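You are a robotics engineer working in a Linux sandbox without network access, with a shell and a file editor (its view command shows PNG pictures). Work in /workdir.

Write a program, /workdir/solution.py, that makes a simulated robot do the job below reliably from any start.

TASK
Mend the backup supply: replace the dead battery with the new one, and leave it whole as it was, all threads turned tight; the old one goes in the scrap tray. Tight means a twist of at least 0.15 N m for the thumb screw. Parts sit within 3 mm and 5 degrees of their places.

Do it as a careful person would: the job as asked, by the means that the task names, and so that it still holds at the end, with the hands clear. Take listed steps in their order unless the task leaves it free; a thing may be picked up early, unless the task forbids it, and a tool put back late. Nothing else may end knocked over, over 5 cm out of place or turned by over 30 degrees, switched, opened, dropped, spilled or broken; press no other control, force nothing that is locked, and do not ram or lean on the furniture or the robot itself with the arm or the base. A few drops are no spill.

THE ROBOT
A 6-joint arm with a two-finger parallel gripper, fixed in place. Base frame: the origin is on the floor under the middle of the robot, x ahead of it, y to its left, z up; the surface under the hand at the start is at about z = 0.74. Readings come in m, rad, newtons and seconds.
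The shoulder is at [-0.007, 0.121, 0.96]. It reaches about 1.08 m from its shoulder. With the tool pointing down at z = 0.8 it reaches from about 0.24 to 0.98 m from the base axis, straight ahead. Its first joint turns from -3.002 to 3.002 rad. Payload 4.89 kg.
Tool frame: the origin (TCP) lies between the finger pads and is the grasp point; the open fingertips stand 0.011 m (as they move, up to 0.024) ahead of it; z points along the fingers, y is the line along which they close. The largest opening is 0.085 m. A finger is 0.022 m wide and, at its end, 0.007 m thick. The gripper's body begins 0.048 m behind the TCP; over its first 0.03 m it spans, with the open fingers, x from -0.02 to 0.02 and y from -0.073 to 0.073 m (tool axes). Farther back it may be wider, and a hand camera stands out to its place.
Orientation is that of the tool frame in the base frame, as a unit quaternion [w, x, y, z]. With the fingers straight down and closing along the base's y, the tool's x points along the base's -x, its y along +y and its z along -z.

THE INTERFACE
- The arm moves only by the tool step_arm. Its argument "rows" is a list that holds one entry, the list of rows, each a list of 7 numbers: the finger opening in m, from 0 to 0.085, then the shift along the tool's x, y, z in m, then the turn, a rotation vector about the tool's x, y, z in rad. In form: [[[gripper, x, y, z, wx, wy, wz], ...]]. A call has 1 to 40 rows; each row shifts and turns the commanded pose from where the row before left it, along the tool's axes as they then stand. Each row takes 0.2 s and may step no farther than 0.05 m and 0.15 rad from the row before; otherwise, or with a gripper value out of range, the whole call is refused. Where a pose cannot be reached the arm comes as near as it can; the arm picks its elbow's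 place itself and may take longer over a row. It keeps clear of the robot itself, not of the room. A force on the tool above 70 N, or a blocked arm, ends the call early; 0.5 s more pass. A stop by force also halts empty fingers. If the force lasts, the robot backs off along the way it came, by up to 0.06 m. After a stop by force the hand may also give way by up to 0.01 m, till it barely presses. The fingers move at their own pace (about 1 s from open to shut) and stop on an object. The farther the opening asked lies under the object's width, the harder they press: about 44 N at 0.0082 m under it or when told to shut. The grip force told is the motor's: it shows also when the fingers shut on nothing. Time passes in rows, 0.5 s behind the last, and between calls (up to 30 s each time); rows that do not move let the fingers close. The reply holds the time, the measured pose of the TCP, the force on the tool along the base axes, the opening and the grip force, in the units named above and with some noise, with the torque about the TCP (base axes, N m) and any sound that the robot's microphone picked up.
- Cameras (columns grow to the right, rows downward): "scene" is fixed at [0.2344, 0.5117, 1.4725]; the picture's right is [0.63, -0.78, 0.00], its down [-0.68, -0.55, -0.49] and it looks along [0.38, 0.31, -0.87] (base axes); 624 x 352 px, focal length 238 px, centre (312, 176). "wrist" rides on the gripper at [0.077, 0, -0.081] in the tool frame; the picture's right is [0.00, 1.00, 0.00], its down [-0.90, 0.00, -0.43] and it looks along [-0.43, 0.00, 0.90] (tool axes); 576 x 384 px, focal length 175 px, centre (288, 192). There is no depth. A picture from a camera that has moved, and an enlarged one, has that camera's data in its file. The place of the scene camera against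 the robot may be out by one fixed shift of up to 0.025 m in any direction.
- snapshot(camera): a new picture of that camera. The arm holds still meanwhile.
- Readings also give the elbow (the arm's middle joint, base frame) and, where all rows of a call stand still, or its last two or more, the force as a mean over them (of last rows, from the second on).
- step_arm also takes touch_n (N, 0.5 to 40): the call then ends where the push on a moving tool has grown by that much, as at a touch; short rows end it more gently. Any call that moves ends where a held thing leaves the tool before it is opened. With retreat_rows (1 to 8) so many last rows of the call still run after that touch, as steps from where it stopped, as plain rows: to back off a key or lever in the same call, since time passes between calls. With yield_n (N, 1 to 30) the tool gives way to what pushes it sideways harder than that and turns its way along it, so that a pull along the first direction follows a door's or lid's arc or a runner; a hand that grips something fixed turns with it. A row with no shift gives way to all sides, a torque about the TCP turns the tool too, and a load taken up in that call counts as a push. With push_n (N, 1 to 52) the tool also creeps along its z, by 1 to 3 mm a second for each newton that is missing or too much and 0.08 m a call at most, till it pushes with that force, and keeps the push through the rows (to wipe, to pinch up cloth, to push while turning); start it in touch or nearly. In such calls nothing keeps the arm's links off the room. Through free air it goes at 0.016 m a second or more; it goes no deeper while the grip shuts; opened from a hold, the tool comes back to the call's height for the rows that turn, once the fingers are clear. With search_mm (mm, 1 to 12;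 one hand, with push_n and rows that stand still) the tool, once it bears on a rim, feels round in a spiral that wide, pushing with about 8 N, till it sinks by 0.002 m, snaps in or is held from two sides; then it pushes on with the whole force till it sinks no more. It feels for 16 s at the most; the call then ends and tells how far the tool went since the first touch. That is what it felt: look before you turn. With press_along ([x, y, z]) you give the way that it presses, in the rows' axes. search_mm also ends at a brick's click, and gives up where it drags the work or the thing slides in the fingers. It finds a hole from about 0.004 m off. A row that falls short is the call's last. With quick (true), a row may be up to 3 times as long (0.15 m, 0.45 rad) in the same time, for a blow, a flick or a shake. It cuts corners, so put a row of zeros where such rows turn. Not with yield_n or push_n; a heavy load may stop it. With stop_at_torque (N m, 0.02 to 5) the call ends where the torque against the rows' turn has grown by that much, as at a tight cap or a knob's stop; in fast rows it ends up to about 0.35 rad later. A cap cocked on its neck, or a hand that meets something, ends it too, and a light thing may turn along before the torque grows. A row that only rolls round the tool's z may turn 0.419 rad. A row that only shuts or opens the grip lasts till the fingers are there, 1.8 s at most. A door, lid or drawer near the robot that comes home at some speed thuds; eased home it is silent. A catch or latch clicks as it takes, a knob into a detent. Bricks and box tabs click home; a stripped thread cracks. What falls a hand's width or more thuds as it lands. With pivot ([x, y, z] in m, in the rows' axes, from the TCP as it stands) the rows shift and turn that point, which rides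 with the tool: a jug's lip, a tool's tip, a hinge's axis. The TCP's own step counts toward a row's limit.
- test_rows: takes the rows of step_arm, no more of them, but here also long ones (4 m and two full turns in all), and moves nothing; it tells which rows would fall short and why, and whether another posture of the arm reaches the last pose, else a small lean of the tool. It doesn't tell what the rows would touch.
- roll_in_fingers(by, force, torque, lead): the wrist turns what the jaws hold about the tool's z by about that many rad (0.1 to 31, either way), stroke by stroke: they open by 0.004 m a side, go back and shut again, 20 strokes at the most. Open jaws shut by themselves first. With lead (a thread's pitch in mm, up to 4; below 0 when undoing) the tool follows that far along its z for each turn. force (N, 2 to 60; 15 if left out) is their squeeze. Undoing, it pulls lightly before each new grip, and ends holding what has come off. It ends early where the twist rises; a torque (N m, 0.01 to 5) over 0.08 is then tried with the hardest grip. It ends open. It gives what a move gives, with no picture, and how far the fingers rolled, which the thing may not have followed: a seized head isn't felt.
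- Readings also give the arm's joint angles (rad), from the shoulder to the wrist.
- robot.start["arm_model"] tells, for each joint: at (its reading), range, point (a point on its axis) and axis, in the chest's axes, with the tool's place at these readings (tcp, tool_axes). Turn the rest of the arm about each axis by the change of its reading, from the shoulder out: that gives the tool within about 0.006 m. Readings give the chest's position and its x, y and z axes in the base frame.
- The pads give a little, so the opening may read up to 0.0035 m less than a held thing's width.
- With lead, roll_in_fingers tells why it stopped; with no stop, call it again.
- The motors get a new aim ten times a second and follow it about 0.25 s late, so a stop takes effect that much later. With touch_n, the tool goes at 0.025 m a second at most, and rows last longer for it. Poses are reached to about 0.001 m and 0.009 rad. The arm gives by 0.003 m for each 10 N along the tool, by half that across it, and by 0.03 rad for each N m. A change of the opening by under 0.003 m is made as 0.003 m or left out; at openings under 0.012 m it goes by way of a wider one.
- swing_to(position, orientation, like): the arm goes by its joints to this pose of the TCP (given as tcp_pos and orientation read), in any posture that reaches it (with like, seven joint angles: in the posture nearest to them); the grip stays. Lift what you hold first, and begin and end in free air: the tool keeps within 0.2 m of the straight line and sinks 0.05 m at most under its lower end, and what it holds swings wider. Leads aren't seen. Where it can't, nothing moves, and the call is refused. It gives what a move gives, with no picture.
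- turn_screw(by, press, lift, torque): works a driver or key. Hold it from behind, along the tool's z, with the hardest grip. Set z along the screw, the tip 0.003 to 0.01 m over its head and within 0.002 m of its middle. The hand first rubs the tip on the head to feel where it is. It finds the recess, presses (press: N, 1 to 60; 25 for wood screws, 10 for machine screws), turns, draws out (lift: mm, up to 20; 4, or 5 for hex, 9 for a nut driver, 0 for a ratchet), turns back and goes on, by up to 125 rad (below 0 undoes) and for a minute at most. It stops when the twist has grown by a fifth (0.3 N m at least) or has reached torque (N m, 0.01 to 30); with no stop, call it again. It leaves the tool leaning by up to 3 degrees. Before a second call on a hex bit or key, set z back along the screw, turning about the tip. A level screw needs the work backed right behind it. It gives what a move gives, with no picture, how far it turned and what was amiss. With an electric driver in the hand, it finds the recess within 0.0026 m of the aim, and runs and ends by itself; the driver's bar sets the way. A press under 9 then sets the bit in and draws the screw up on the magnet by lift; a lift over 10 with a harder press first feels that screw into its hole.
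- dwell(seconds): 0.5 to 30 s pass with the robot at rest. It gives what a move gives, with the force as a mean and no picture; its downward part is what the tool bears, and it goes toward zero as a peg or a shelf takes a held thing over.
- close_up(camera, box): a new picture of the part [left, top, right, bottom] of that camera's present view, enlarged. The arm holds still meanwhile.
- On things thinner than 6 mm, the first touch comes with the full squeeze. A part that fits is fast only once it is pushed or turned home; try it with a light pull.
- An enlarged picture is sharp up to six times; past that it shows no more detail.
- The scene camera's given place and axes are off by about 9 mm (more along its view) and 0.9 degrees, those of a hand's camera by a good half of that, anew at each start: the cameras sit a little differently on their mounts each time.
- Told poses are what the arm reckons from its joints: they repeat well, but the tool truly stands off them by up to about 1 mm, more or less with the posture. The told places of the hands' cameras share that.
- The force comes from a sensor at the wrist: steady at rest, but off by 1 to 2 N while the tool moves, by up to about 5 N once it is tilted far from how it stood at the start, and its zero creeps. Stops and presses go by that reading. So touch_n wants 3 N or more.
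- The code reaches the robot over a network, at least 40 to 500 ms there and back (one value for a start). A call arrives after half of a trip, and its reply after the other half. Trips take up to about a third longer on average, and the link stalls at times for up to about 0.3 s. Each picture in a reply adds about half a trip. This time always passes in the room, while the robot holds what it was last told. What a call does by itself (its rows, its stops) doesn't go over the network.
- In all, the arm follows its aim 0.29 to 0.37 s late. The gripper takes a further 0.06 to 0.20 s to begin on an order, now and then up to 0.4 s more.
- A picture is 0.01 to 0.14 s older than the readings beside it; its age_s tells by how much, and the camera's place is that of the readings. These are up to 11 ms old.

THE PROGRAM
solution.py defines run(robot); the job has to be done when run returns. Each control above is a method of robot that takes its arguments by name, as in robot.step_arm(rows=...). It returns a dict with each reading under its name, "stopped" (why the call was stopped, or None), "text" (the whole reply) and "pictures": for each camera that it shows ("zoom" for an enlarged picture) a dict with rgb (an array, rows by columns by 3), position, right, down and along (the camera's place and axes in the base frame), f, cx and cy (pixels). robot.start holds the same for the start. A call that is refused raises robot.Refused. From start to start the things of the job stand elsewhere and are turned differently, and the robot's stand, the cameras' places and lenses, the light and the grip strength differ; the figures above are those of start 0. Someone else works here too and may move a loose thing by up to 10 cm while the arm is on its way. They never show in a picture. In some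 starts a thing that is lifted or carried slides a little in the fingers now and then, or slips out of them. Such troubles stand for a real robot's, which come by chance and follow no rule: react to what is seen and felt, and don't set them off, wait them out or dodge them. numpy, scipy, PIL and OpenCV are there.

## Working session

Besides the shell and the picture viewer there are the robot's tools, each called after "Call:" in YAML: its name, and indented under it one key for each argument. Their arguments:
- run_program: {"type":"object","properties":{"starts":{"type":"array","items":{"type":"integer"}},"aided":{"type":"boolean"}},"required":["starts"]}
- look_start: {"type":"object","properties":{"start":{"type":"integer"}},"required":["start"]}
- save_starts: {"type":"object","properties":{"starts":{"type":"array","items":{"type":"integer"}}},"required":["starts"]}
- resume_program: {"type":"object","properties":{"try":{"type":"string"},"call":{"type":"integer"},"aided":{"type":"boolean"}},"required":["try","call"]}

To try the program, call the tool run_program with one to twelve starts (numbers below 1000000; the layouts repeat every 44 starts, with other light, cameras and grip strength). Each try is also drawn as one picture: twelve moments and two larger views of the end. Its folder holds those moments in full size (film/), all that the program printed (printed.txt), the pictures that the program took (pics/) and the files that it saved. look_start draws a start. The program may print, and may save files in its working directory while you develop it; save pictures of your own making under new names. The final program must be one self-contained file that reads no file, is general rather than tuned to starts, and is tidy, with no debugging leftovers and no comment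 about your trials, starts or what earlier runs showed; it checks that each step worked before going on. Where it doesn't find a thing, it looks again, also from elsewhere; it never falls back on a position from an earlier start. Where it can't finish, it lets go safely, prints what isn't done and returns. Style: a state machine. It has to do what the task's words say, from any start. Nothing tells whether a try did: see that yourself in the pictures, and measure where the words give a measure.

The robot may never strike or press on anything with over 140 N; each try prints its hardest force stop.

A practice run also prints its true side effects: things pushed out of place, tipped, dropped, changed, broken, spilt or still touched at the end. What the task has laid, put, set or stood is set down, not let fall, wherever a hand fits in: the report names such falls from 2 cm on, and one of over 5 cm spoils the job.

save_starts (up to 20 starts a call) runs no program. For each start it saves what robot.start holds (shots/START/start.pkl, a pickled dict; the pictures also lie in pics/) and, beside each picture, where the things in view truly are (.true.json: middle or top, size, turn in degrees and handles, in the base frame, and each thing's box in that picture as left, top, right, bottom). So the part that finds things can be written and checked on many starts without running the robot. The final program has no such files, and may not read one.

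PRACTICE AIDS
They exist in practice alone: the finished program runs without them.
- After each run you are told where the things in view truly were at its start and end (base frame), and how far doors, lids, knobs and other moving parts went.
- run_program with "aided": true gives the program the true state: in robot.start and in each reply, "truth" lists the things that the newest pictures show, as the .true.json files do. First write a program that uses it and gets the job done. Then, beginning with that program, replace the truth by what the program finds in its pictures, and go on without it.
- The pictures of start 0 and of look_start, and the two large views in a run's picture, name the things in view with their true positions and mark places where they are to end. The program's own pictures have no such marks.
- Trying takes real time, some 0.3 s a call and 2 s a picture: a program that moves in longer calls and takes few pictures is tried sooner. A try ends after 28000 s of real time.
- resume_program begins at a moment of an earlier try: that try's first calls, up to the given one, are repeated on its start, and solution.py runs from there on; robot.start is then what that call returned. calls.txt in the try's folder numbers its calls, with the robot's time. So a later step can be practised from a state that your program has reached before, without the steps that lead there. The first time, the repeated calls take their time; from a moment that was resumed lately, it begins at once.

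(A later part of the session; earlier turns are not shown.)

View /workdir/pics/m.png

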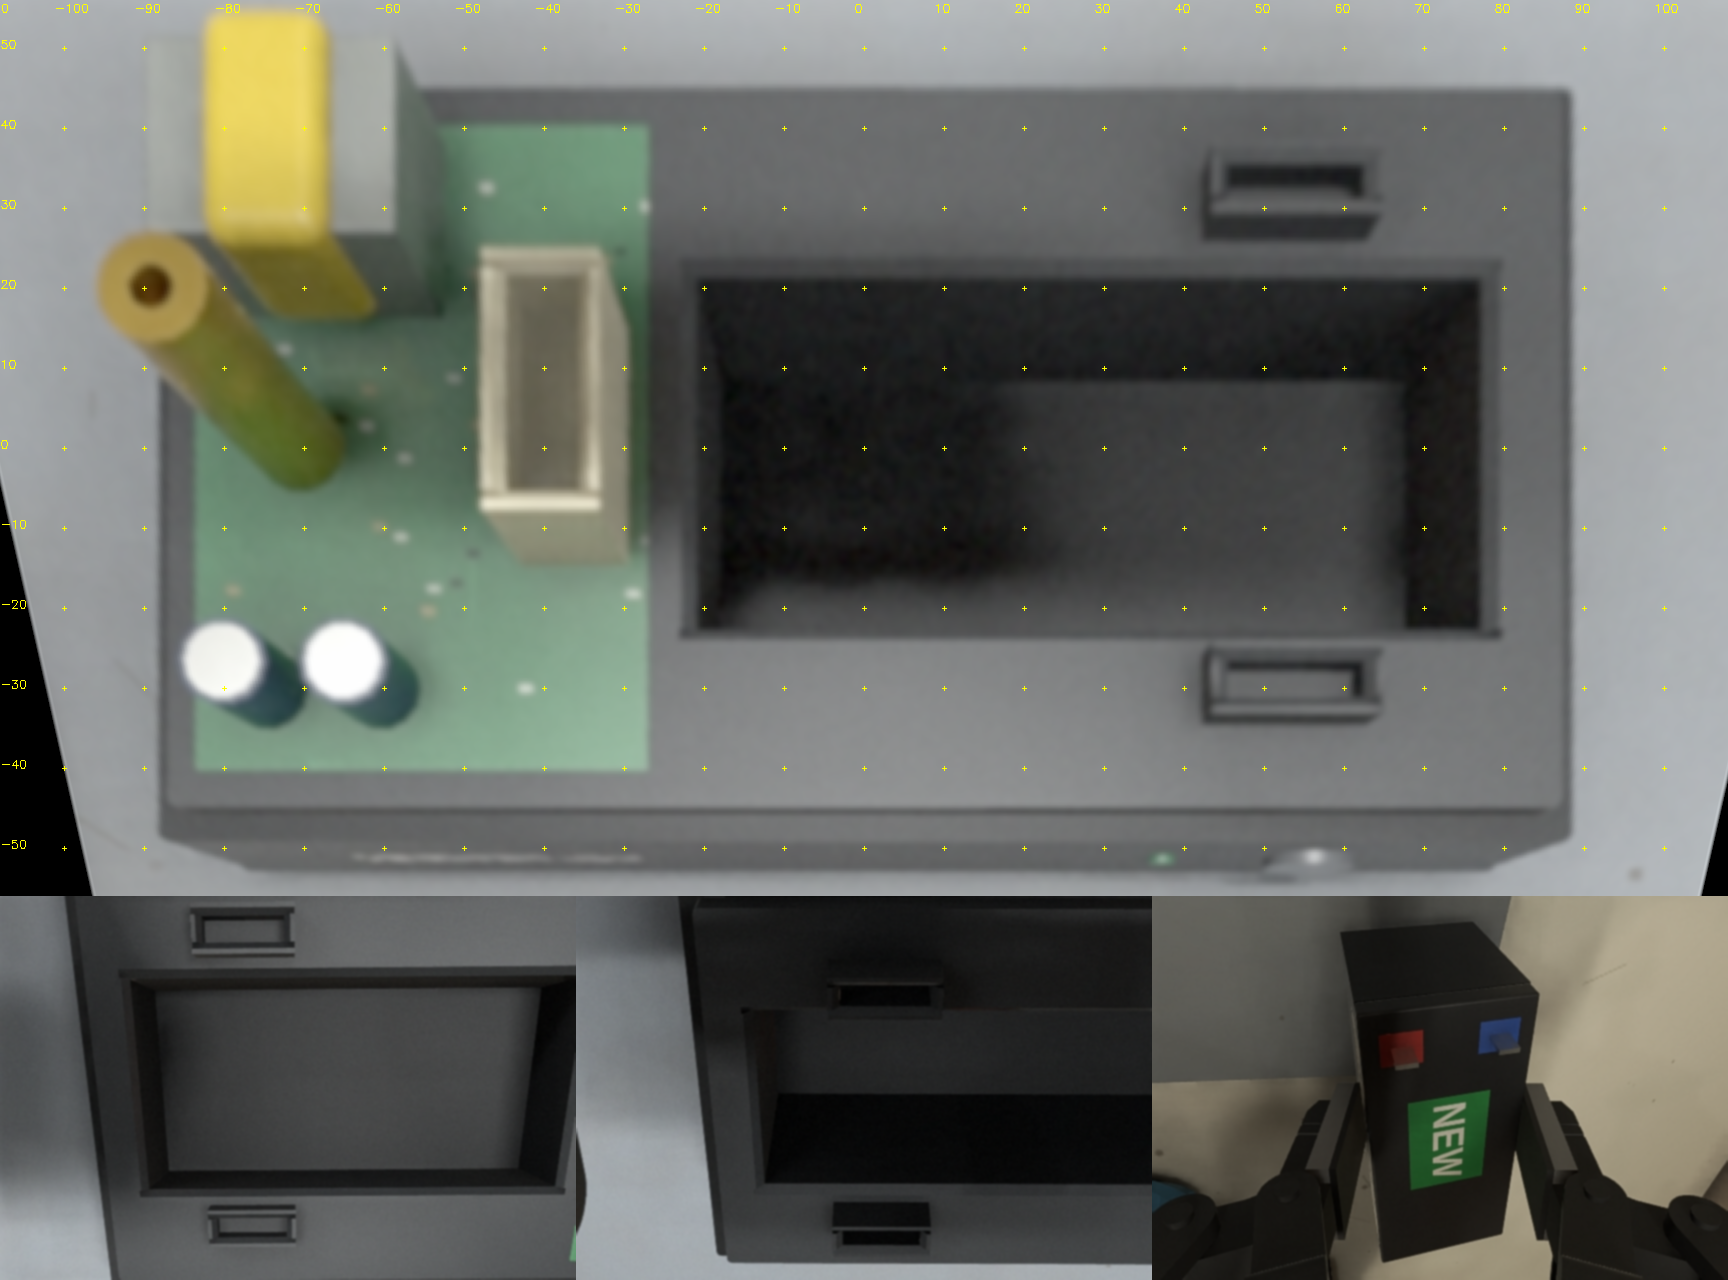

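```bash
cd /workdir && ls && wc -l src/*.py dev/* && cat build.py && cat src/a_geometry.py src/b_shapes.py
```

```text
build.py
dev
mk.sh
mont.py
pics
runs
shots
solution.py
src
start0
   119 src/a_geometry.py
   347 src/b_shapes.py
   287 src/c_vision.py
   180 src/d_arm.py
   196 src/e_scene.py
   261 src/f_handling.py
   185 src/g_job.py
    18 dev/cal0.pkl
    16 dev/cal0b.pkl
     4 dev/d.sh
    79 dev/debug.py
    12 dev/ed.py
   235 dev/geom0.py
    81 dev/lib0.py
    23 dev/m1.py
    29 dev/m2.py
    22 dev/m3.py
    18 dev/m4.py
    15 dev/moves.py
    11 dev/show.py
    61 dev/t.py
    13 dev/t1.py
    28 dev/t2.py
    75 dev/v0.py
  2315 total
"""build.py [final] [stop=STATE] [from=TRY:STATE] [extra=file]"""
import sys,glob,pickle,base64,re
src=''.join(open(f).read() for f in sorted(glob.glob('/workdir/src/*.py')))
opt=dict(a.split('=') for a in sys.argv[1:] if '=' in a)
if 'final' not in sys.argv:
    if 'from' in opt:
        t,state=opt.pop('from').split(':')
        n=int(re.search(rf'STATE {state} after call (\d+)',open(f'/workdir/runs/{t}/debug.txt').read())[1])
        f=open(f'/workdir/runs/{t}/log.pkl','rb'); L=[pickle.load(f) for _ in range(n+2)]
        start=L[0][2]; start['pictures']={'wrist':dict(start['pictures']['wrist'],rgb=None)}
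        opt['resume']=base64.b64encode(pickle.dumps((start,L[n+1][2]['state'],n))).decode(); opt['state']=state
        print('resume',t,'call',n)
    extra=open(opt.pop('extra')).read() if 'extra' in opt else ''
    src+=f'\nOPT = {opt!r}\n'+open('/workdir/dev/debug.py').read()+extra
open('/workdir/solution.py','w').write(src)
compile(src,'solution.py','exec'); print(src.count('\n'),'lines')
"""Change the battery of the backup supply.

The job is a state machine (class Job). Parts are found by fitting their edges and
colours to pictures of the wrist camera, which is first calibrated on the closed unit.
Lengths are in mm, angles in rad, and a pose is a 4 x 4 matrix. The bench frame lies on
the job board under the middle of the unit: x along the unit away from the screw,
y towards the leaflet, z up.
"""
import enum
import functools
import itertools
from collections import namedtuple

import cv2
import numpy as np
from scipy.spatial.transform import Rotation

DEG = np.pi / 180
X, Y, Z = np.eye(3)


# ---------------------------------------------------------------- geometry

def frame(rotation=None, position=(0, 0, 0)):
    pose = np.eye(4)
    if rotation is not None:
        pose[:3, :3] = rotation
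    pose[:3, 3] = position
    return pose


def shift(x=0.0, y=0.0, z=0.0):
    return frame(None, (x, y, z))


def turn(vector):
    return frame(Rotation.from_rotvec(vector).as_matrix())


def turn_about(point, vector):
    return shift(*point) @ turn(vector) @ shift(*-np.asarray(point))


def inverse(pose):
    return frame(pose[:3, :3].T, -pose[:3, :3].T @ pose[:3, 3])


def moved(pose, points):
    return np.asarray(points, float) @ pose[:3, :3].T + pose[:3, 3]


def length(vectors):
    return np.linalg.norm(vectors, axis=-1)


def unit(vectors):
    return vectors / (length(vectors)[..., None] + 1e-9)


def turn_between(first, second):
    """The rotation vector, in the outer frame, that turns one pose into the other."""
    return Rotation.from_matrix(second[:3, :3] @ first[:3, :3].T).as_rotvec()


def apart(first, second):
    """Distance and angle between two poses."""
    return length(first[:3, 3] - second[:3, 3]), length(turn_between(first, second))


def heading(pose):
    return np.arctan2(pose[1, 0], pose[0, 0])


def slant(vectors):
    """Angle of unit vectors from straight up."""
    return np.arccos(np.clip(vectors[..., 2], -1, 1))


def pointing_down(yaw, position=(0, 0, 0)):
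    return frame(turn(Z * yaw)[:3, :3] * [1, -1, -1], position)


def aligning(source, target):
    """The shortest turn that takes one unit vector to another."""
    axis = np.cross(source, target)
    if length(axis) < 1e-6:
        axis = np.cross(source, Y if abs(source[1]) < 0.9 else X)
    return unit(axis) * np.arccos(np.clip(source @ target, -1, 1))


def ramp(values, low, high):
    return np.clip((values - low) / (high - low), 0, 1)


def directions(count):
    """Unit vectors spread evenly over the sphere."""
    heights = 1 - (2 * np.arange(count) + 1) / count
    angles = np.arange(count) * np.pi * (3 - 5 ** 0.5)
    radii = np.sqrt(1 - heights ** 2)
    return np.c_[radii * np.cos(angles), radii * np.sin(angles), heights]


def disc(centre, radius, step):
    """The points of a square grid that lie in a disc."""
    line = np.arange(-int(radius / step), int(radius / step) + 1) * step
    points = np.stack(np.meshgrid(line, line), -1).reshape(-1, 2)
    return points[length(points) <= radius] + np.asarray(centre)[:2]


def nudged(poses, values, axes=np.eye(3)):
    """Poses shifted, and turned about their own origins, by six values along the axes."""
    values = np.asarray(values, float)
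    result = np.array(np.broadcast_to(poses, (*values.shape[:-1], 4, 4)))
    turns = Rotation.from_rotvec(values[..., 3:] @ axes.T).as_matrix()
    result[..., :3, :3] = turns @ result[..., :3, :3]
    result[..., :3, 3] += values[..., :3] @ axes.T
    return result


# ---------------------------------------------------------------- shapes

COLOURS = ("orange", "red", "green", "blue", "light", "grey", "dark")
VIEWPOINTS = directions(200)
TEMPLATE_EDGES, TEMPLATE_SPOTS = 60, 20


class Solid:
    """A convex upright prism; the outline runs anticlockwise."""

    def __init__(self, outline, bottom, top, colour=None, rounding=0.0):
        outline = np.array(outline, float)
        self.colour, self.rounding = colour, rounding
        sides = np.roll(outline, -1, 0) - outline
        self.sides = unit(np.c_[sides[:, 1], -sides[:, 0], np.zeros(len(sides))])
        self.normals = np.vstack([self.sides, -Z, Z])
        self.offsets = np.r_[(self.sides[:, :2] * outline).sum(1), -bottom, top]
        self.corners = np.array([[*xy, z] for z in (bottom, top) for xy in outline])

    def edges(self):
        """Each edge as: ends, the two faces' normals, rounding, whether it is a crease."""
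        count = len(self.sides)
        sharp = self.rounding < 0.8
        low, high = self.corners[:count], self.corners[count:]
        for i, side in enumerate(self.sides):
            j = (i + 1) % count
            yield low[i], low[j], side, -Z, self.rounding, sharp
            yield high[i], high[j], side, Z, self.rounding, sharp
            yield low[j], high[j], side, self.sides[j], self.rounding, sharp and count == 4

    def faces(self):
        """Top, bottom and four sides, each as four corners and its normal."""
        count = len(self.sides)
        for i in range(0, count, count // 4):
            j = (i + 1) % count
            yield self.corners[[i, j, j + count, i + count]], self.sides[i]
        yield self.corners[:count:count // 4], -Z
        yield self.corners[count::count // 4], Z


def box(x, y, z, colour=None, rounding=0.0):
    """A box; x and y are ranges, or whole widths about zero."""
    (x0, x1), (y0, y1) = ((-v / 2, v / 2) if np.isscalar(v) else sorted(v) for v in (x, y))
    return Solid([(x0, y0), (x1, y0), (x1, y1), (x0, y1)], *z, colour, rounding)


def cylinder(centre, radius, z, colour=None):
    angles = np.arange(20) * 18 * DEG
    return Solid(np.c_[np.cos(angles), np.sin(angles)] * radius + centre, *z, colour)


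class Print:
    """A rectangle printed on a face; the coordinate that is no range names the face."""

    def __init__(self, x, y, z, outward, colour=None):
        spans = [(v,) if np.isscalar(v) else v for v in (x, y, z)]
        self.corners = np.array(list(itertools.product(*spans)), float)[[0, 1, 3, 2]]
        self.outward, self.colour = outward, colour

    def edges(self):
        for start, end in zip(self.corners, np.roll(self.corners, -1, 0)):
            yield start, end, self.outward, self.outward, 0.0, True

    def faces(self):
        yield self.corners, self.outward

    def covers(self, point):
        return np.all((point > self.corners.min(0) - 1) & (point < self.corners.max(0) + 1))


class Bodies:
    """Solids at their poses, for tests of distance and sight."""

    def __init__(self, placed):
        normals = [solid.normals @ pose[:3, :3].T for solid, pose in placed]
        self.normals = np.vstack(normals)
        self.offsets = np.concatenate([solid.offsets + turned @ pose[:3, 3]
                                       for (solid, pose), turned in zip(placed, normals)])
        sizes = [len(turned) for turned in normals]
        self.skins = np.repeat([0.15 + 0.45 * solid.rounding for solid, _ in placed], sizes)
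        self.starts = np.cumsum([0, *sizes[:-1]])
        self.corners = [moved(pose, solid.corners) for solid, pose in placed]
        self._reliefs = {}

    def distances(self, points):
        """How far each point lies outside each solid; below zero inside."""
        return np.maximum.reduceat(points @ self.normals.T - self.offsets, self.starts, -1)

    def first_hits(self, eye, points):
        """The share of the way from the eye to each point at which a solid is met."""
        rates = ((points - eye) @ self.normals.T).astype(np.float32)
        rates[np.abs(rates) < 1e-6] = 1e-6
        crossings = (self.offsets - self.skins - self.normals @ eye).astype(np.float32) / rates
        enters = np.maximum.reduceat(np.where(rates < 0, crossings, 0), self.starts, 1)
        leaves = np.minimum.reduceat(np.where(rates > 0, crossings, np.inf), self.starts, 1)
        return np.where((enters > 0) & (enters < leaves), enters, 1e6).min(1)

    def heights(self, places, margin=0):
        """The highest surface within a margin of each x, y."""
        if margin not in self._reliefs:
            relief = np.full((1200, 1200), TABLE_Z, np.float32)
            for corners in sorted(self.corners, key=lambda c: c[:, 2].max()):
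                hull = cv2.convexHull(np.round(corners[:, :2] + 600).astype(np.int32))
                cv2.fillConvexPoly(relief, hull, float(corners[:, 2].max()))
            self._reliefs[margin] = cv2.dilate(relief, np.ones((2 * margin + 1,) * 2, np.uint8))
        cells = np.clip(places[..., :2] + 600.5, 0, 1199).astype(np.int32)
        return self._reliefs[margin][cells[..., 1], cells[..., 0]]

    def headroom(self, poses, points, margin):
        """For each pose, how far the points that ride on it stay above all within a margin."""
        poses = poses.astype(np.float32)
        points = points.astype(np.float32) @ poses[:, :3, :3].mT + poses[:, None, :3, 3]
        return (points[..., 2] - self.heights(points, margin)).min(1)


class Shape:
    """A rigid thing made of solids and prints, sampled along its edges and on its faces."""

    def __init__(self, solids, prints=(), spacing=3.0):
        self.solids = list(solids)
        self.bodies = Bodies(self.at(np.eye(4)))
        self.corners = np.vstack(self.bodies.corners)
        self.radius = length(self.corners).max()
        self._sample_edges([*self.solids, *prints], spacing)
        self._sample_faces(prints)

    def at(self, pose):
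        return [(solid, pose) for solid in self.solids]

    def _buried(self, points, owner):
        others = [solid is not owner for solid in self.solids]
        return (self.bodies.distances(points)[..., others] < 0).any(-1)

    def _sample_edges(self, pieces, spacing):
        rows, wire = [], [self.corners]
        for piece in pieces:
            for start, end, first, second, rounding, crease in piece.edges():
                count = max(1, round(length(end - start) / spacing))
                points = start + np.outer((np.arange(count) + 0.5) / count, end - start)
                if isinstance(piece, Solid):
                    wire.append(points)
                    one, other, both = (self._buried(points + 0.2 * step, piece) for step
                                        in (first - second, second - first, first + second))
                    points = points[~(one & other) & (both | ~(one | other))]
                rows += [(point - rounding * (first + second), unit(end - start),
                          first, second, rounding, crease) for point in points]
        (self.points, self.tangents, self.first, self.second, self.rounding,
         self.crease) = map(np.array, zip(*rows))
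        self.wire = np.vstack(wire)

    def _sample_faces(self, prints):
        spots, normals, colours = [], [], []
        for piece in (p for p in (*self.solids, *prints) if p.colour):
            printed = isinstance(piece, Print)
            for corners, normal in piece.faces():
                middle = corners.mean(0)
                for point in middle + (corners - middle) * (0.7 if printed else 0.6):
                    if printed or not (self._buried(point + 0.2 * normal, piece)
                                       or any(p.covers(point) for p in prints)):
                        spots.append(point)
                        normals.append(normal)
                        colours.append(COLOURS.index(piece.colour))
        self.spots, self.spot_normals = np.reshape(spots, (-1, 3)), np.reshape(normals, (-1, 3))
        self.spot_colours = np.array(colours, int)

    def outline_from(self, eye):
        """Places and directions of the edge samples that show from an eye in the own frame."""
        rays = eye - self.points
        first, second = (rays * self.first).sum(1) > 0, (rays * self.second).sum(1) > 0
        index = np.flatnonzero(np.where(self.crease, first | second, first ^ second))
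        outward = unit(np.cross(self.tangents[index], rays[index]))
        outward *= np.sign((outward * (self.first + self.second)[index]).sum(1))[:, None]
        points = self.points[index] + self.rounding[index, None] * outward
        shown = self.bodies.first_hits(eye, points) >= 1
        return points[shown], self.tangents[index[shown]]

    def spots_from(self, eye):
        """Places and colours of the face samples that show from an eye in the own frame."""
        facing = (unit(eye - self.spots) * self.spot_normals).sum(1) > 0.25
        shown = facing & (self.bodies.first_hits(eye, self.spots) >= 1)
        return self.spots[shown], self.spot_colours[shown]

    def templates(self):
        """Equally many edge and face samples for each of the viewpoints."""
        def thinned(arrays, count):
            index = (np.arange(count) * 0.618034 % 1 * len(arrays[0])).astype(int)
            return [array[index] for array in arrays]

        rows = [thinned(self.outline_from(eye), TEMPLATE_EDGES)
                + thinned(self.spots_from(eye), TEMPLATE_SPOTS)
                for eye in VIEWPOINTS * (150 + 1.5 * self.radius)]
        return [np.array(column, np.float32) for column in zip(*rows)]


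# ---------------------------------------------------------------- the things of the job

TABLE_Z = -12.0
BOARD_ABOVE_FLOOR = 752.0

# Where the pads can take a part: closing direction, point between them, width.
Pinch = namedtuple("Pinch", "axis point width")
# One way to hold it: the tool's pose in the part's frame, and the opening to come and go with.
Grip = namedtuple("Grip", "pinch pose opening cost")


class Part:
    """A loose thing. The first pinch is the one it is fitted by, the first rest is upright.

    home is its pose in the bench frame, rests are the own directions that point up when
    it lies still, and folds tells how often it repeats in a turn about its own z.
    """

    def __init__(self, name, shape, home, pinches, rests, folds=1):
        self.name, self.shape, self.home = name, shape, home
        self.pinches, self.rests, self.folds = pinches, unit(np.array(rests, float)), folds

    def twins(self, pose):
        """The poses in which the part looks the same."""
        return [pose @ turn(Z * 2 * np.pi * i / self.folds) for i in range(self.folds)]

    def foot(self, pose):
        """The height of the part's lowest point."""
        return moved(pose, self.shape.corners)[:, 2].min()

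    def resting(self, up, yaw):
        """The pose at rest on the bench frame's origin with one of its directions up."""
        turned = turn(Z * yaw) @ turn(aligning(up, Z))
        return shift(z=-self.foot(turned)) @ turned

    def off(self, pose, target):
        """Distance and angle from the nearest twin of a target."""
        return min((apart(pose, twin) for twin in self.twins(target)), key=lambda d: d[1])

    def is_home(self, pose):
        return max(self.off(pose, self.home)) < 1e-3

    def fits_by(self, grip):
        """Whether a grip is good for pushing the part home."""
        return grip.pinch is self.pinches[0] and slant(-grip.pose[:3, 2]) < 31 * DEG

    def grips(self):
        """All the grips in which nothing but the pads touches the part."""
        grips = []
        for (rank, pinch), side, pitch, aside, depth in itertools.product(
                enumerate(self.pinches), (-1, 1), range(0, 360, 10), (0, -6, 6), (6, 2, 12)):
            y, z = side * pinch.axis, X if pinch.axis[2] else -Z
            pose = (frame(np.c_[np.cross(y, z), y, z], pinch.point) @ turn(Y * pitch * DEG)
                    @ shift(aside, 0, depth - fingertip(pinch.width)))
            points = moved(pose, hand(round(pinch.width) + 4).wire)
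            if self.shape.bodies.distances(points).min() > 1:
                cost = (0.2 * rank + 0.03 * side + 0.05 * (pitch > 0)
                        + abs(aside) / 25 + abs(depth - 6) / 20)
                grips += [Grip(pinch, pose, round(pinch.width) + 18, cost),
                          Grip(pinch, pose, round(pinch.width) + 8, cost + 0.5)]
        return grips


def battery(name, label):
    shape = Shape(
        [box(97, 43, (-26, 26), "grey", 0.5),
         *(box((-38.6, -37.4), (9.6 * s, 14.4 * s), (26, 32.5)) for s in (1, -1))],
        [Print((-21, 13), (-11, 11), 26.1, Z, label),
         Print((-42.5, -33.5), (7, 17), 26.1, Z, "blue"),
         Print((-42.5, -33.5), (-17, -7), 26.1, Z, "red"),
         *(Print((-42, 42), 21.6 * s, (3, 22), Y * s) for s in (1, -1))])
    pinches = [Pinch(Y, (-3, 0, 14.5), 43), Pinch(Y, (0, 0, 0), 43), Pinch(Z, (0, 0, 0), 52)]
    return Part(name, shape, shift(28, 0, 31), pinches, [Z, -Z, X, -X, Y, -Y])


DEAD, NEW = battery("dead battery", "red"), battery("new battery", "green")
LINK = Part(
    "terminal link",
    Shape([box(46, 38, (-7.75, 7.75), "orange", 1.4),
           box((-16, -8), 24, (-15.75, -7.75), "orange")],
          [Print((11, 16.8), (11.9, 14.3), 7.85, Z, "dark"),
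           Print((11, 16.8), (-11.2, -10), 7.85, Z),
           Print((13.3, 14.5), (-13.5, -7.7), 7.85, Z)], 2),
    shift(-24, 0, 64.75),
    [Pinch(Y, (0, 0, 1), 38), Pinch(X, (0, 0, 0), 46), Pinch(Z, (8, 0, 0), 15.5)],
    [(-0.258, 0, 1), -Z, X, -X, Y, -Y])
CLAMP = Part(
    "battery clamp",
    Shape([box(64, 16, (-0.5, 3.7), "light"), box(36, 16, (3.6, 14.4), "light", 1.8),
           *(box((28 * s, 32 * s), 16, (-21, -0.4)) for s in (1, -1))], spacing=2),
    shift(52, 0, 58) @ turn(Z * -90 * DEG),
    [Pinch(Y, (0, 0, 8.5), 16), Pinch(X, (0, 0, -4), 64)],
    [Z, -Z, X, -X, Y, -Y], folds=2)
COVER = Part(
    "cover",
    Shape([box(180.4, 96.4, (-25, 25), "light"), box((-23, 47), 16, (22, 39.5), rounding=2)],
          spacing=4),
    shift(0, 0, 57), [Pinch(Y, (0, 0, 33.5), 16)], [Z, -Z, Y, -Y])
SCREW = Part(
    "thumb screw",
    Shape([cylinder((0, 0), 12.1, (-5.5, 6), "dark"), cylinder((0, 0), 2.5, (-20, -5.5))],
          spacing=2),
    shift(-70, 0, 94.5), [Pinch(Y, (0, 0, 0.5), 24)], [(1, 0, 0.66), Z, -Z, X], folds=36)
TRAY = Part(
    "scrap tray",
    Shape([box(150, 110, (-15, -11), "red", 1.5),
           *(box(150, (52 * s, 55 * s), (-13, 15), None, 1.5) for s in (1, -1)),
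           *(box((72 * s, 75 * s), 108, (-13, 15), "red", 1.5) for s in (1, -1))], spacing=5),
    shift(-245, 80, 15), [], [Z], folds=2)

TRAY_FLOOR, TRAY_INSIDE = -11, np.array([72, 52])
TIGHT_SCREW = shift(z=-4.5) @ SCREW.home
SCREW_IN_COVER = inverse(COVER.home) @ shift(z=1) @ TIGHT_SCREW
BOARD = box(680, (-150, 170), (TABLE_Z, 0), "grey")
CLOSED_UNIT = [box(180, 96, (0, 32), "dark"), box(180.4, 96.4, (32, 82), "light"),
               cylinder((-70, 0), 12.1, (84.5, 96), "dark")]
STATION = Shape([BOARD, *CLOSED_UNIT[:2], box((-320, -170), (25, 135), (0, 30), "red")],
                [Print((-77, -63), (-7, 7), 96, Z, "dark")], spacing=12)
GAUGE = Shape([BOARD, *CLOSED_UNIT], spacing=6)
LEAFLET = [box(480, (182 + 0.45 * z, 420), (z + TABLE_Z, z + 50)) for z in range(0, 300, 60)]
FIXTURES = [(solid, np.eye(4)) for solid in (
    box(1400, 1400, (-60, TABLE_Z)), BOARD, box(180, 96, (0, 5)),
    *(box(180, (22.5 * s, 48 * s), (5, 32)) for s in (1, -1)),
    *(box(173, (22.5 * s, 44.5 * s), (32, 36)) for s in (1, -1)),
    *(box((41.5, 62.5), (25.5 * s, 34 * s), (36, 44)) for s in (1, -1)),
    box((-90, -21.5), 45, (5, 36)), box((77.5, 90), 45, (5, 36)),
    box((-43, -29.5), 29, (36, 57)), box((-75.5, -64.5), 11, (36, 78)),
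    box((-80, -55), (-36, -25), (36, 50)), box((-81, -50), (14, 37), (36, 60)),
    box((-71, -57), (11, 37), (36, 66)), *LEAFLET)]


def fingertip(gap):
    """How far the fingertips stand ahead of the tool's origin."""
    return np.sqrt(57.15 ** 2 - (gap / 2 - 5.5) ** 2) - 32.75


@functools.cache
def hand(gap, with_camera=True):
    """The gripper in the tool frame, at an opening in whole mm."""
    tip, inner = fingertip(gap), gap / 2
    solids = [box(40, 130 + 0.2 * gap, (-80, -46)), box((-58, 38), 90, (-160, -64))]
    for s in (1, -1):
        solids += [box(22, (s * inner, s * (inner + 7.5)), (tip - 38, tip)),
                   box(16, (s * (inner + 7), s * (inner + 15)), (tip - 38, tip - 11)),
                   box(38, (s * inner, s * (inner + 31)), (tip - 62, tip - 36)),
                   box(38, (s * 6, s * (inner + 44 - 0.15 * gap)), (-50, tip - 56))]
    if with_camera:
        solids.append(box((38, 104), 40, (-115, -66)))
    return Shape(solids, spacing=8)
```

```bash
cd /workdir && cat src/c_vision.py
```

```text
# ---------------------------------------------------------------- vision

BINS = 8
FREE = np.array([20, 20, 20, 20 * DEG, 20 * DEG, 20 * DEG])
FLAT = np.array([20, 20, 0.3, 0.1 * DEG, 0.1 * DEG, 20 * DEG])
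PINCHED = np.array([8, 0.5, 5, 0.1 * DEG, 3 * DEG, 0.4 * DEG])

Match = namedtuple("Match", "quality pose")


class View:
    """One picture with its camera."""

    def __init__(self, picture):
        self.rgb = cv2.GaussianBlur(np.asarray(picture["rgb"], np.float32), (0, 0), 1.0)
        self.size = np.array(self.rgb.shape[1::-1])
        self.focal, self.centre = picture["f"], (picture["cx"] - 0.5, picture["cy"] - 0.5)
        axes = np.c_[picture["right"], picture["down"], picture["along"]]
        self.told = frame(Rotation.from_matrix(axes).as_matrix(),
                          np.asarray(picture["position"]) * 1000)
        self.slopes = [cv2.Sobel(self.rgb, cv2.CV_32F, *way, scale=1 / 8)
                       for way in ((1, 0), (0, 1))]
        self.grain = 0.5 + 1.5 * np.median(length(self.slopes[0][::3, ::3]))
        self.matrix = self.eye = self.screens = None
        self._maps = {}

    def projection(self, bench, lens):
        """The 3 x 4 matrix from the bench frame to pixels; lens corrects the told camera."""
        camera = inverse(bench) @ self.told @ shift(*lens[:3]) @ turn(lens[3:6])
        focal = self.focal * (1 + lens[6])
        inner = [[focal, 0, self.centre[0]], [0, focal, self.centre[1]], [0, 0, 1]]
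        return inner @ inverse(camera)[:3]

    def place(self, bench, lens):
        self.matrix = self.projection(bench, lens)
        self.eye = -np.linalg.solve(self.matrix[:, :3], self.matrix[:, 3])

    def millimetre(self, point):
        """How many pixels a millimetre measures at a point."""
        return self.focal / max(self.matrix[2] @ [*point, 1], 50)

    def shows(self, points, matrix=None):
        """Which points lie in the picture with nothing known before them."""
        matrix = self.matrix if matrix is None else matrix
        pixels = projected(matrix, points)
        inside = np.all((pixels > 2) & (pixels < self.size - 3), -1)
        ahead = points @ matrix[2, :3] + matrix[2, 3] > 10
        short = 1 - 2.5 / length(points - self.eye)
        return inside & ahead & (self.screens.first_hits(self.eye, points) > short)

    def depths(self):
        """The depth of the known things at every fourth pixel."""
        columns, rows = np.meshgrid(*(np.arange(1.5, n + 2, 4) for n in self.size))
        pixels = np.stack([columns, rows, np.ones_like(rows)], -1).reshape(-1, 3)
        rays = pixels @ np.linalg.inv(self.matrix[:, :3]).T
        return self.screens.first_hits(self.eye, self.eye + rays).reshape(rows.shape)

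    def colours(self):
        """For each of COLOURS, how well each pixel agrees with it."""
        hue, saturation, value = cv2.split(cv2.cvtColor(self.rgb / 255, cv2.COLOR_RGB2HSV))
        saturation = saturation * value / (value + 0.03)
        vivid, plain = ramp(saturation, 0.25, 0.45), ramp(saturation, 0.5, 0.35)
        relative = value / np.clip(np.median(value), 0.25, 0.42)

        def near(middle, width):
            return vivid * ramp(np.abs((hue - middle + 180) % 360 - 180), width + 7, width)

        return np.array([near(24, 11), near(358, 11), near(135, 30), near(225, 20),
                         plain * ramp(relative, 0.7, 1.1), plain * ramp(relative, 2.2, 1.6),
                         ramp(relative, 1.2, 0.6)], np.float32)

    def maps(self, slack):
        """Edge strength by direction, spread over slack pixels, and then the colours."""
        slack = int(np.clip(round(slack), 1, 16))
        if slack not in self._maps:
            across, down = self.slopes
            cosine, sine = (across ** 2 - down ** 2).sum(-1), 2 * (across * down).sum(-1)
            power = np.hypot(cosine, sine) + 1e-6
            strength = np.maximum(np.sqrt(power) - 1.5 * self.grain, 0)
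            strength /= strength + 4
            kernel = cv2.getStructuringElement(cv2.MORPH_ELLIPSE, (2 * slack - 1,) * 2)
            layers = []
            for angle in np.arange(BINS) * 2 * np.pi / BINS:
                agreement = -(cosine * np.cos(angle) + sine * np.sin(angle)) / power
                layer = (strength * ramp(agreement, 0.6, 0.9)).astype(np.float32)
                layers.append(cv2.GaussianBlur(cv2.dilate(layer, kernel), (0, 0), 0.6 * slack))
            self._maps[slack] = np.concatenate([layers, self.colours]).astype(np.float16)
        return self._maps[slack]

    def edges_near(self, pixels, normals, reach):
        """Offset and strength of the likeliest edge along each normal."""
        steps = np.arange(-int(reach) - 2, int(reach) + 3)
        lines = pixels[:, None] + steps[:, None] * normals[:, None]
        tangents = normals[:, None, ::-1] * [-1, 1]
        across, down = (sum(cv2.remap(slope, (lines + k * tangents).astype(np.float32), None,
                                      cv2.INTER_LINEAR) for k in (-2, 0, 2)) / 3
                        for slope in self.slopes)
        nx, ny = normals.T[:, :, None, None]
        slopes = length(nx * across + ny * down)
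        askew = length(ny * across - nx * down)[:, 1:-1]
        before, here, after = slopes[:, :-2], slopes[:, 1:-1], slopes[:, 2:]
        bend = np.minimum(before - 2 * here + after, -1e-6)
        offsets = steps[1:-1] + np.clip(0.5 * (before - after) / bend, -0.5, 0.5)
        excess = np.maximum(here - self.grain, 0)
        peaks = (here >= before) & (here > after) & (askew < 0.5 * here)
        strengths = np.where(peaks, excess / (excess + 3), 0)
        best = (strengths * np.exp(-(offsets / reach) ** 2)).argmax(1)
        rows = np.arange(len(best))
        return offsets[rows, best], strengths[rows, best]


def projected(matrix, points):
    scaled = points @ matrix[:, :3].T + matrix[:, 3]
    return scaled[..., :2] / np.maximum(scaled[..., 2:], 1)


def outline(shape, pose, view, matrix):
    """The shape's edge samples that show: own places and directions, pixels, normals."""
    points, tangents = shape.outline_from(moved(inverse(pose), view.eye))
    shown = view.shows(moved(pose, points), matrix)
    points, tangents = points[shown], tangents[shown]
    pixels = projected(matrix @ pose, points)
    along = unit(projected(matrix @ pose, points + 0.1 * tangents) - pixels)
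    return points, tangents, pixels, along[:, ::-1] * [-1, 1]


def adjust(shape, views, model, spreads, reaches):
    """The values at which the shape's edges lie best on those in the pictures.

    model(values) gives the shape's pose and each view's projection; spreads tell how far
    each value is expected to be from zero, reaches how many mm each round looks for edges.
    """
    values = np.zeros(len(spreads))
    for reach in reaches:
        pose, matrices = model(values * spreads)
        varied = [model((values + step) * spreads) for step in np.eye(len(values)) * 1e-4]
        blocks = []
        for i, (view, matrix) in enumerate(zip(views, matrices)):
            points, _, pixels, normals = outline(shape, pose, view, matrix)
            if len(points):
                span = np.clip(reach * view.millimetre(pose[:3, 3]), 2.5, 45)
                rates = [((projected(m[i] @ p, points) - pixels) * normals).sum(1) * 1e4
                         for p, m in varied]
                blocks.append(np.c_[(*view.edges_near(pixels, normals, span),
                                     np.full(len(points), span / 3), *rates)])
        if not blocks:
            break
        table = np.vstack(blocks)
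        (offsets, strengths, scales), rates = table[:, :3].T, table[:, 3:]
        change = np.zeros(len(values))
        for softness in (9, 3, 1, 1, 1):
            weights = 0.3 * strengths / (softness * scales ** 2 + (offsets - rates @ change) ** 2)
            change = np.linalg.solve(rates.T @ (rates * weights[:, None]) + np.eye(len(values)),
                                     rates.T @ (weights * offsets) - values)
        values = values + change
    return values * spreads


def fitted(shape, pose, views, spreads=FREE, axes=np.eye(3), reach=3.0):
    """The match of a shape near a pose."""
    matrices = [view.matrix for view in views]
    values = adjust(shape, views, lambda v: (nudged(pose, v, axes), matrices), spreads,
                    np.geomspace(reach, 0.7, 5))
    pose = nudged(pose, values, axes)
    qualities = [quality(shape, pose, view) for view in views]
    return Match((np.mean(qualities) + min(qualities)) / 2, pose)


def quality(shape, pose, view):
    """From 0 to 1: how much of the shape's edges and colours a picture shows at a pose."""
    points, tangents, pixels, normals = outline(shape, pose, view, view.matrix)
    spots, colours = shape.spots_from(moved(inverse(pose), view.eye))
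    shown = view.shows(moved(pose, spots))
    if not len(points) or not shown.any():
        return 0.0
    slack = max(1.2, 0.45 * view.millimetre(pose[:3, 3]))
    offsets, strengths = view.edges_near(pixels, normals, 2 * slack)
    hits = ramp(strengths, 0, 0.45) * ramp(np.abs(offsets), 1.6 * slack, 0.6 * slack)
    ways = np.abs(tangents).argmax(1)
    edges = np.average(hits, weights=np.bincount(ways)[ways] ** -0.4)
    columns, rows = np.round(projected(view.matrix @ pose, spots[shown])).astype(int).T
    colours = colours[shown]
    colour = np.average(view.colours[colours, rows, columns],
                        weights=np.bincount(colours)[colours] ** -0.5)
    enough = ramp(len(points) / len(shape.points), 0.02, 0.15)
    return float(edges * (0.3 + 0.7 * colour) * enough)


def rough_scores(shape, poses, view, slack, share=1.0):
    """A quick score for each of many poses that forgives slack mm; share thins the samples."""
    edge_count, spot_count = int(TEMPLATE_EDGES * share), int(TEMPLATE_SPOTS * share)
    points, tangents, spots, colours = shape.templates
    samples = np.concatenate([points[:, :edge_count], spots[:, :spot_count]], 1)
    weights = np.repeat([0.6 / edge_count, 0.4 / spot_count], [edge_count, spot_count])
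    maps = view.maps(slack * view.millimetre(np.median(poses[:, :3, 3], 0)))
    scores = []
    for batch in np.array_split(poses.astype(np.float32), len(poses) // 2000 + 1):
        eyes = np.einsum("nij,ni->nj", batch[:, :3, :3], view.eye - batch[:, :3, 3])
        aspect = (eyes @ VIEWPOINTS.T).argmax(1)
        matrices = (view.matrix.astype(np.float32) @ batch).transpose(0, 2, 1)
        scaled = samples[aspect] @ matrices[:, :3] + matrices[:, None, 3]
        depths = np.maximum(scaled[..., 2], 1)
        u, v = scaled[..., 0] / depths, scaled[..., 1] / depths
        steps = tangents[aspect, :edge_count] @ matrices[:, :3]
        angles = np.arctan2(steps[..., 1] - v[:, :edge_count] * steps[..., 2],
                            steps[..., 0] - u[:, :edge_count] * steps[..., 2])
        layers = np.c_[np.round(angles * (BINS / np.pi)).astype(np.int32) % BINS,
                       colours[aspect, :spot_count].astype(np.int32)]
        columns = np.clip(u + 0.5, 0, view.size[0] - 1).astype(np.int32)
        rows = np.clip(v + 0.5, 0, view.size[1] - 1).astype(np.int32)
        shown = ((np.abs(columns - u) < 1) & (np.abs(rows - v) < 1)
                 & (depths * 0.97 < view.depths[rows // 4, columns // 4]))
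        scores.append(np.where(shown, maps[layers, rows, columns], np.float32(0.25)) @ weights)
    return np.concatenate(scores)


def leaders(shape, poses, scores, count, distance):
    """Indices of the best poses that differ by more than a distance at the shape's rim."""
    order = np.argsort(-scores)[:60 * count]
    marks = np.c_[poses[order, :3, 3], poses[order, :3, :3].reshape(-1, 9) * shape.radius / 2]
    chosen = []
    while len(order) and len(chosen) < count:
        chosen.append(order[0])
        distinct = length(marks - marks[0]) > distance
        order, marks = order[distinct], marks[distinct]
    return np.array(chosen, int)


def best_matches(shape, batches, views, step, spreads=FREE, axes=np.eye(3), count=10):
    """Sift batches of poses that lie step mm apart, and fit the best of them."""
    def score(poses, slack):
        return sum(rough_scores(shape, poses, view, slack) for view in views)

    kept = []
    for poses in batches:
        first = rough_scores(shape, poses, views[-1], 0.7 * step, 0.3)
        kept.append(poses[np.argsort(-first)[:40 + len(poses) // 40]])
    poses = np.concatenate(kept)
    poses = poses[leaders(shape, poses, score(poses, 0.7 * step), 16 * count, 1.5 * step)]
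    random = np.random.default_rng(0)
    for size, keep in ((0.7, 12), (0.6, 8), (0.5, 4), (0.35, 2), (0.25, 1)):
        widths = np.minimum(np.repeat([1, 1.5 / shape.radius], 3) * size * step, spreads)
        changes = random.normal(size=(len(poses), 50, 6)) * widths
        changes[:, 0] = 0
        tried = nudged(np.repeat(poses, 50, 0), changes.reshape(-1, 6), axes)
        scores = score(tried, (0.5 if size > 0.4 else 0.25) * step).reshape(-1, 50)
        poses = tried[np.arange(len(poses)) * 50 + scores.argmax(1)]
        poses = poses[leaders(shape, poses, scores.max(1), keep * count, step)]
    matches = [fitted(shape, pose, views, spreads, axes, max(2, step / 2)) for pose in poses]
    return sorted(matches, key=lambda match: -match.quality)


def match_near(shape, pose, views, spreads, axes=np.eye(3)):
    """The best match close to a pose, or a little way off where that is clearly better."""
    close = fitted(shape, pose, views, spreads, axes)
    widths = np.minimum(2 * spreads, np.repeat([6, 8 * DEG], 3))
    changes = np.random.default_rng(0).normal(size=(3000, 6)) * widths
    wider = best_matches(shape, [nudged(pose, changes, axes)], views, 3, spreads, axes, 4)[0]
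    return wider if wider.quality > close.quality + 0.03 else close


def lying_poses(part, up, places, step, ground):
    """Batches of poses of a part let down on the ground with one of its directions up."""
    wire = part.shape.wire[::len(part.shape.wire) // 60 + 1]
    span = 2 * np.pi / (part.folds if abs(up[2]) > 0.999 else 1)
    count = int(np.ceil(span * part.shape.radius / (1.3 * step)))
    for angle in np.arange(count) * span / count:
        turned = turn(Z * angle) @ turn(aligning(up, Z))
        points = moved(turned, wire).astype(np.float32)
        points[:, 2] += part.foot(turned) - points[:, 2].min()
        poses = np.repeat([turned], len(places), 0)
        poses[:, :2, 3] = places
        under = ground.heights(places[:, None].astype(np.float32) + 0.85 * points[:, :2])
        poses[:, 2, 3] = (under - points[:, 2]).max(1)
        yield poses


def find_station(view, places, angles):
    """The best match of the board with unit and tray, over places and headings."""
    level = nudged(np.eye(4), np.c_[places, np.zeros((len(places), 4))])
    batches = (level @ turn(Z * angle) for angle in angles)
    spreads = np.array([30, 30, 10, 0.7 * DEG, 0.7 * DEG, 10 * DEG])
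    return best_matches(STATION, batches, [view], 20, spreads)[0]
```

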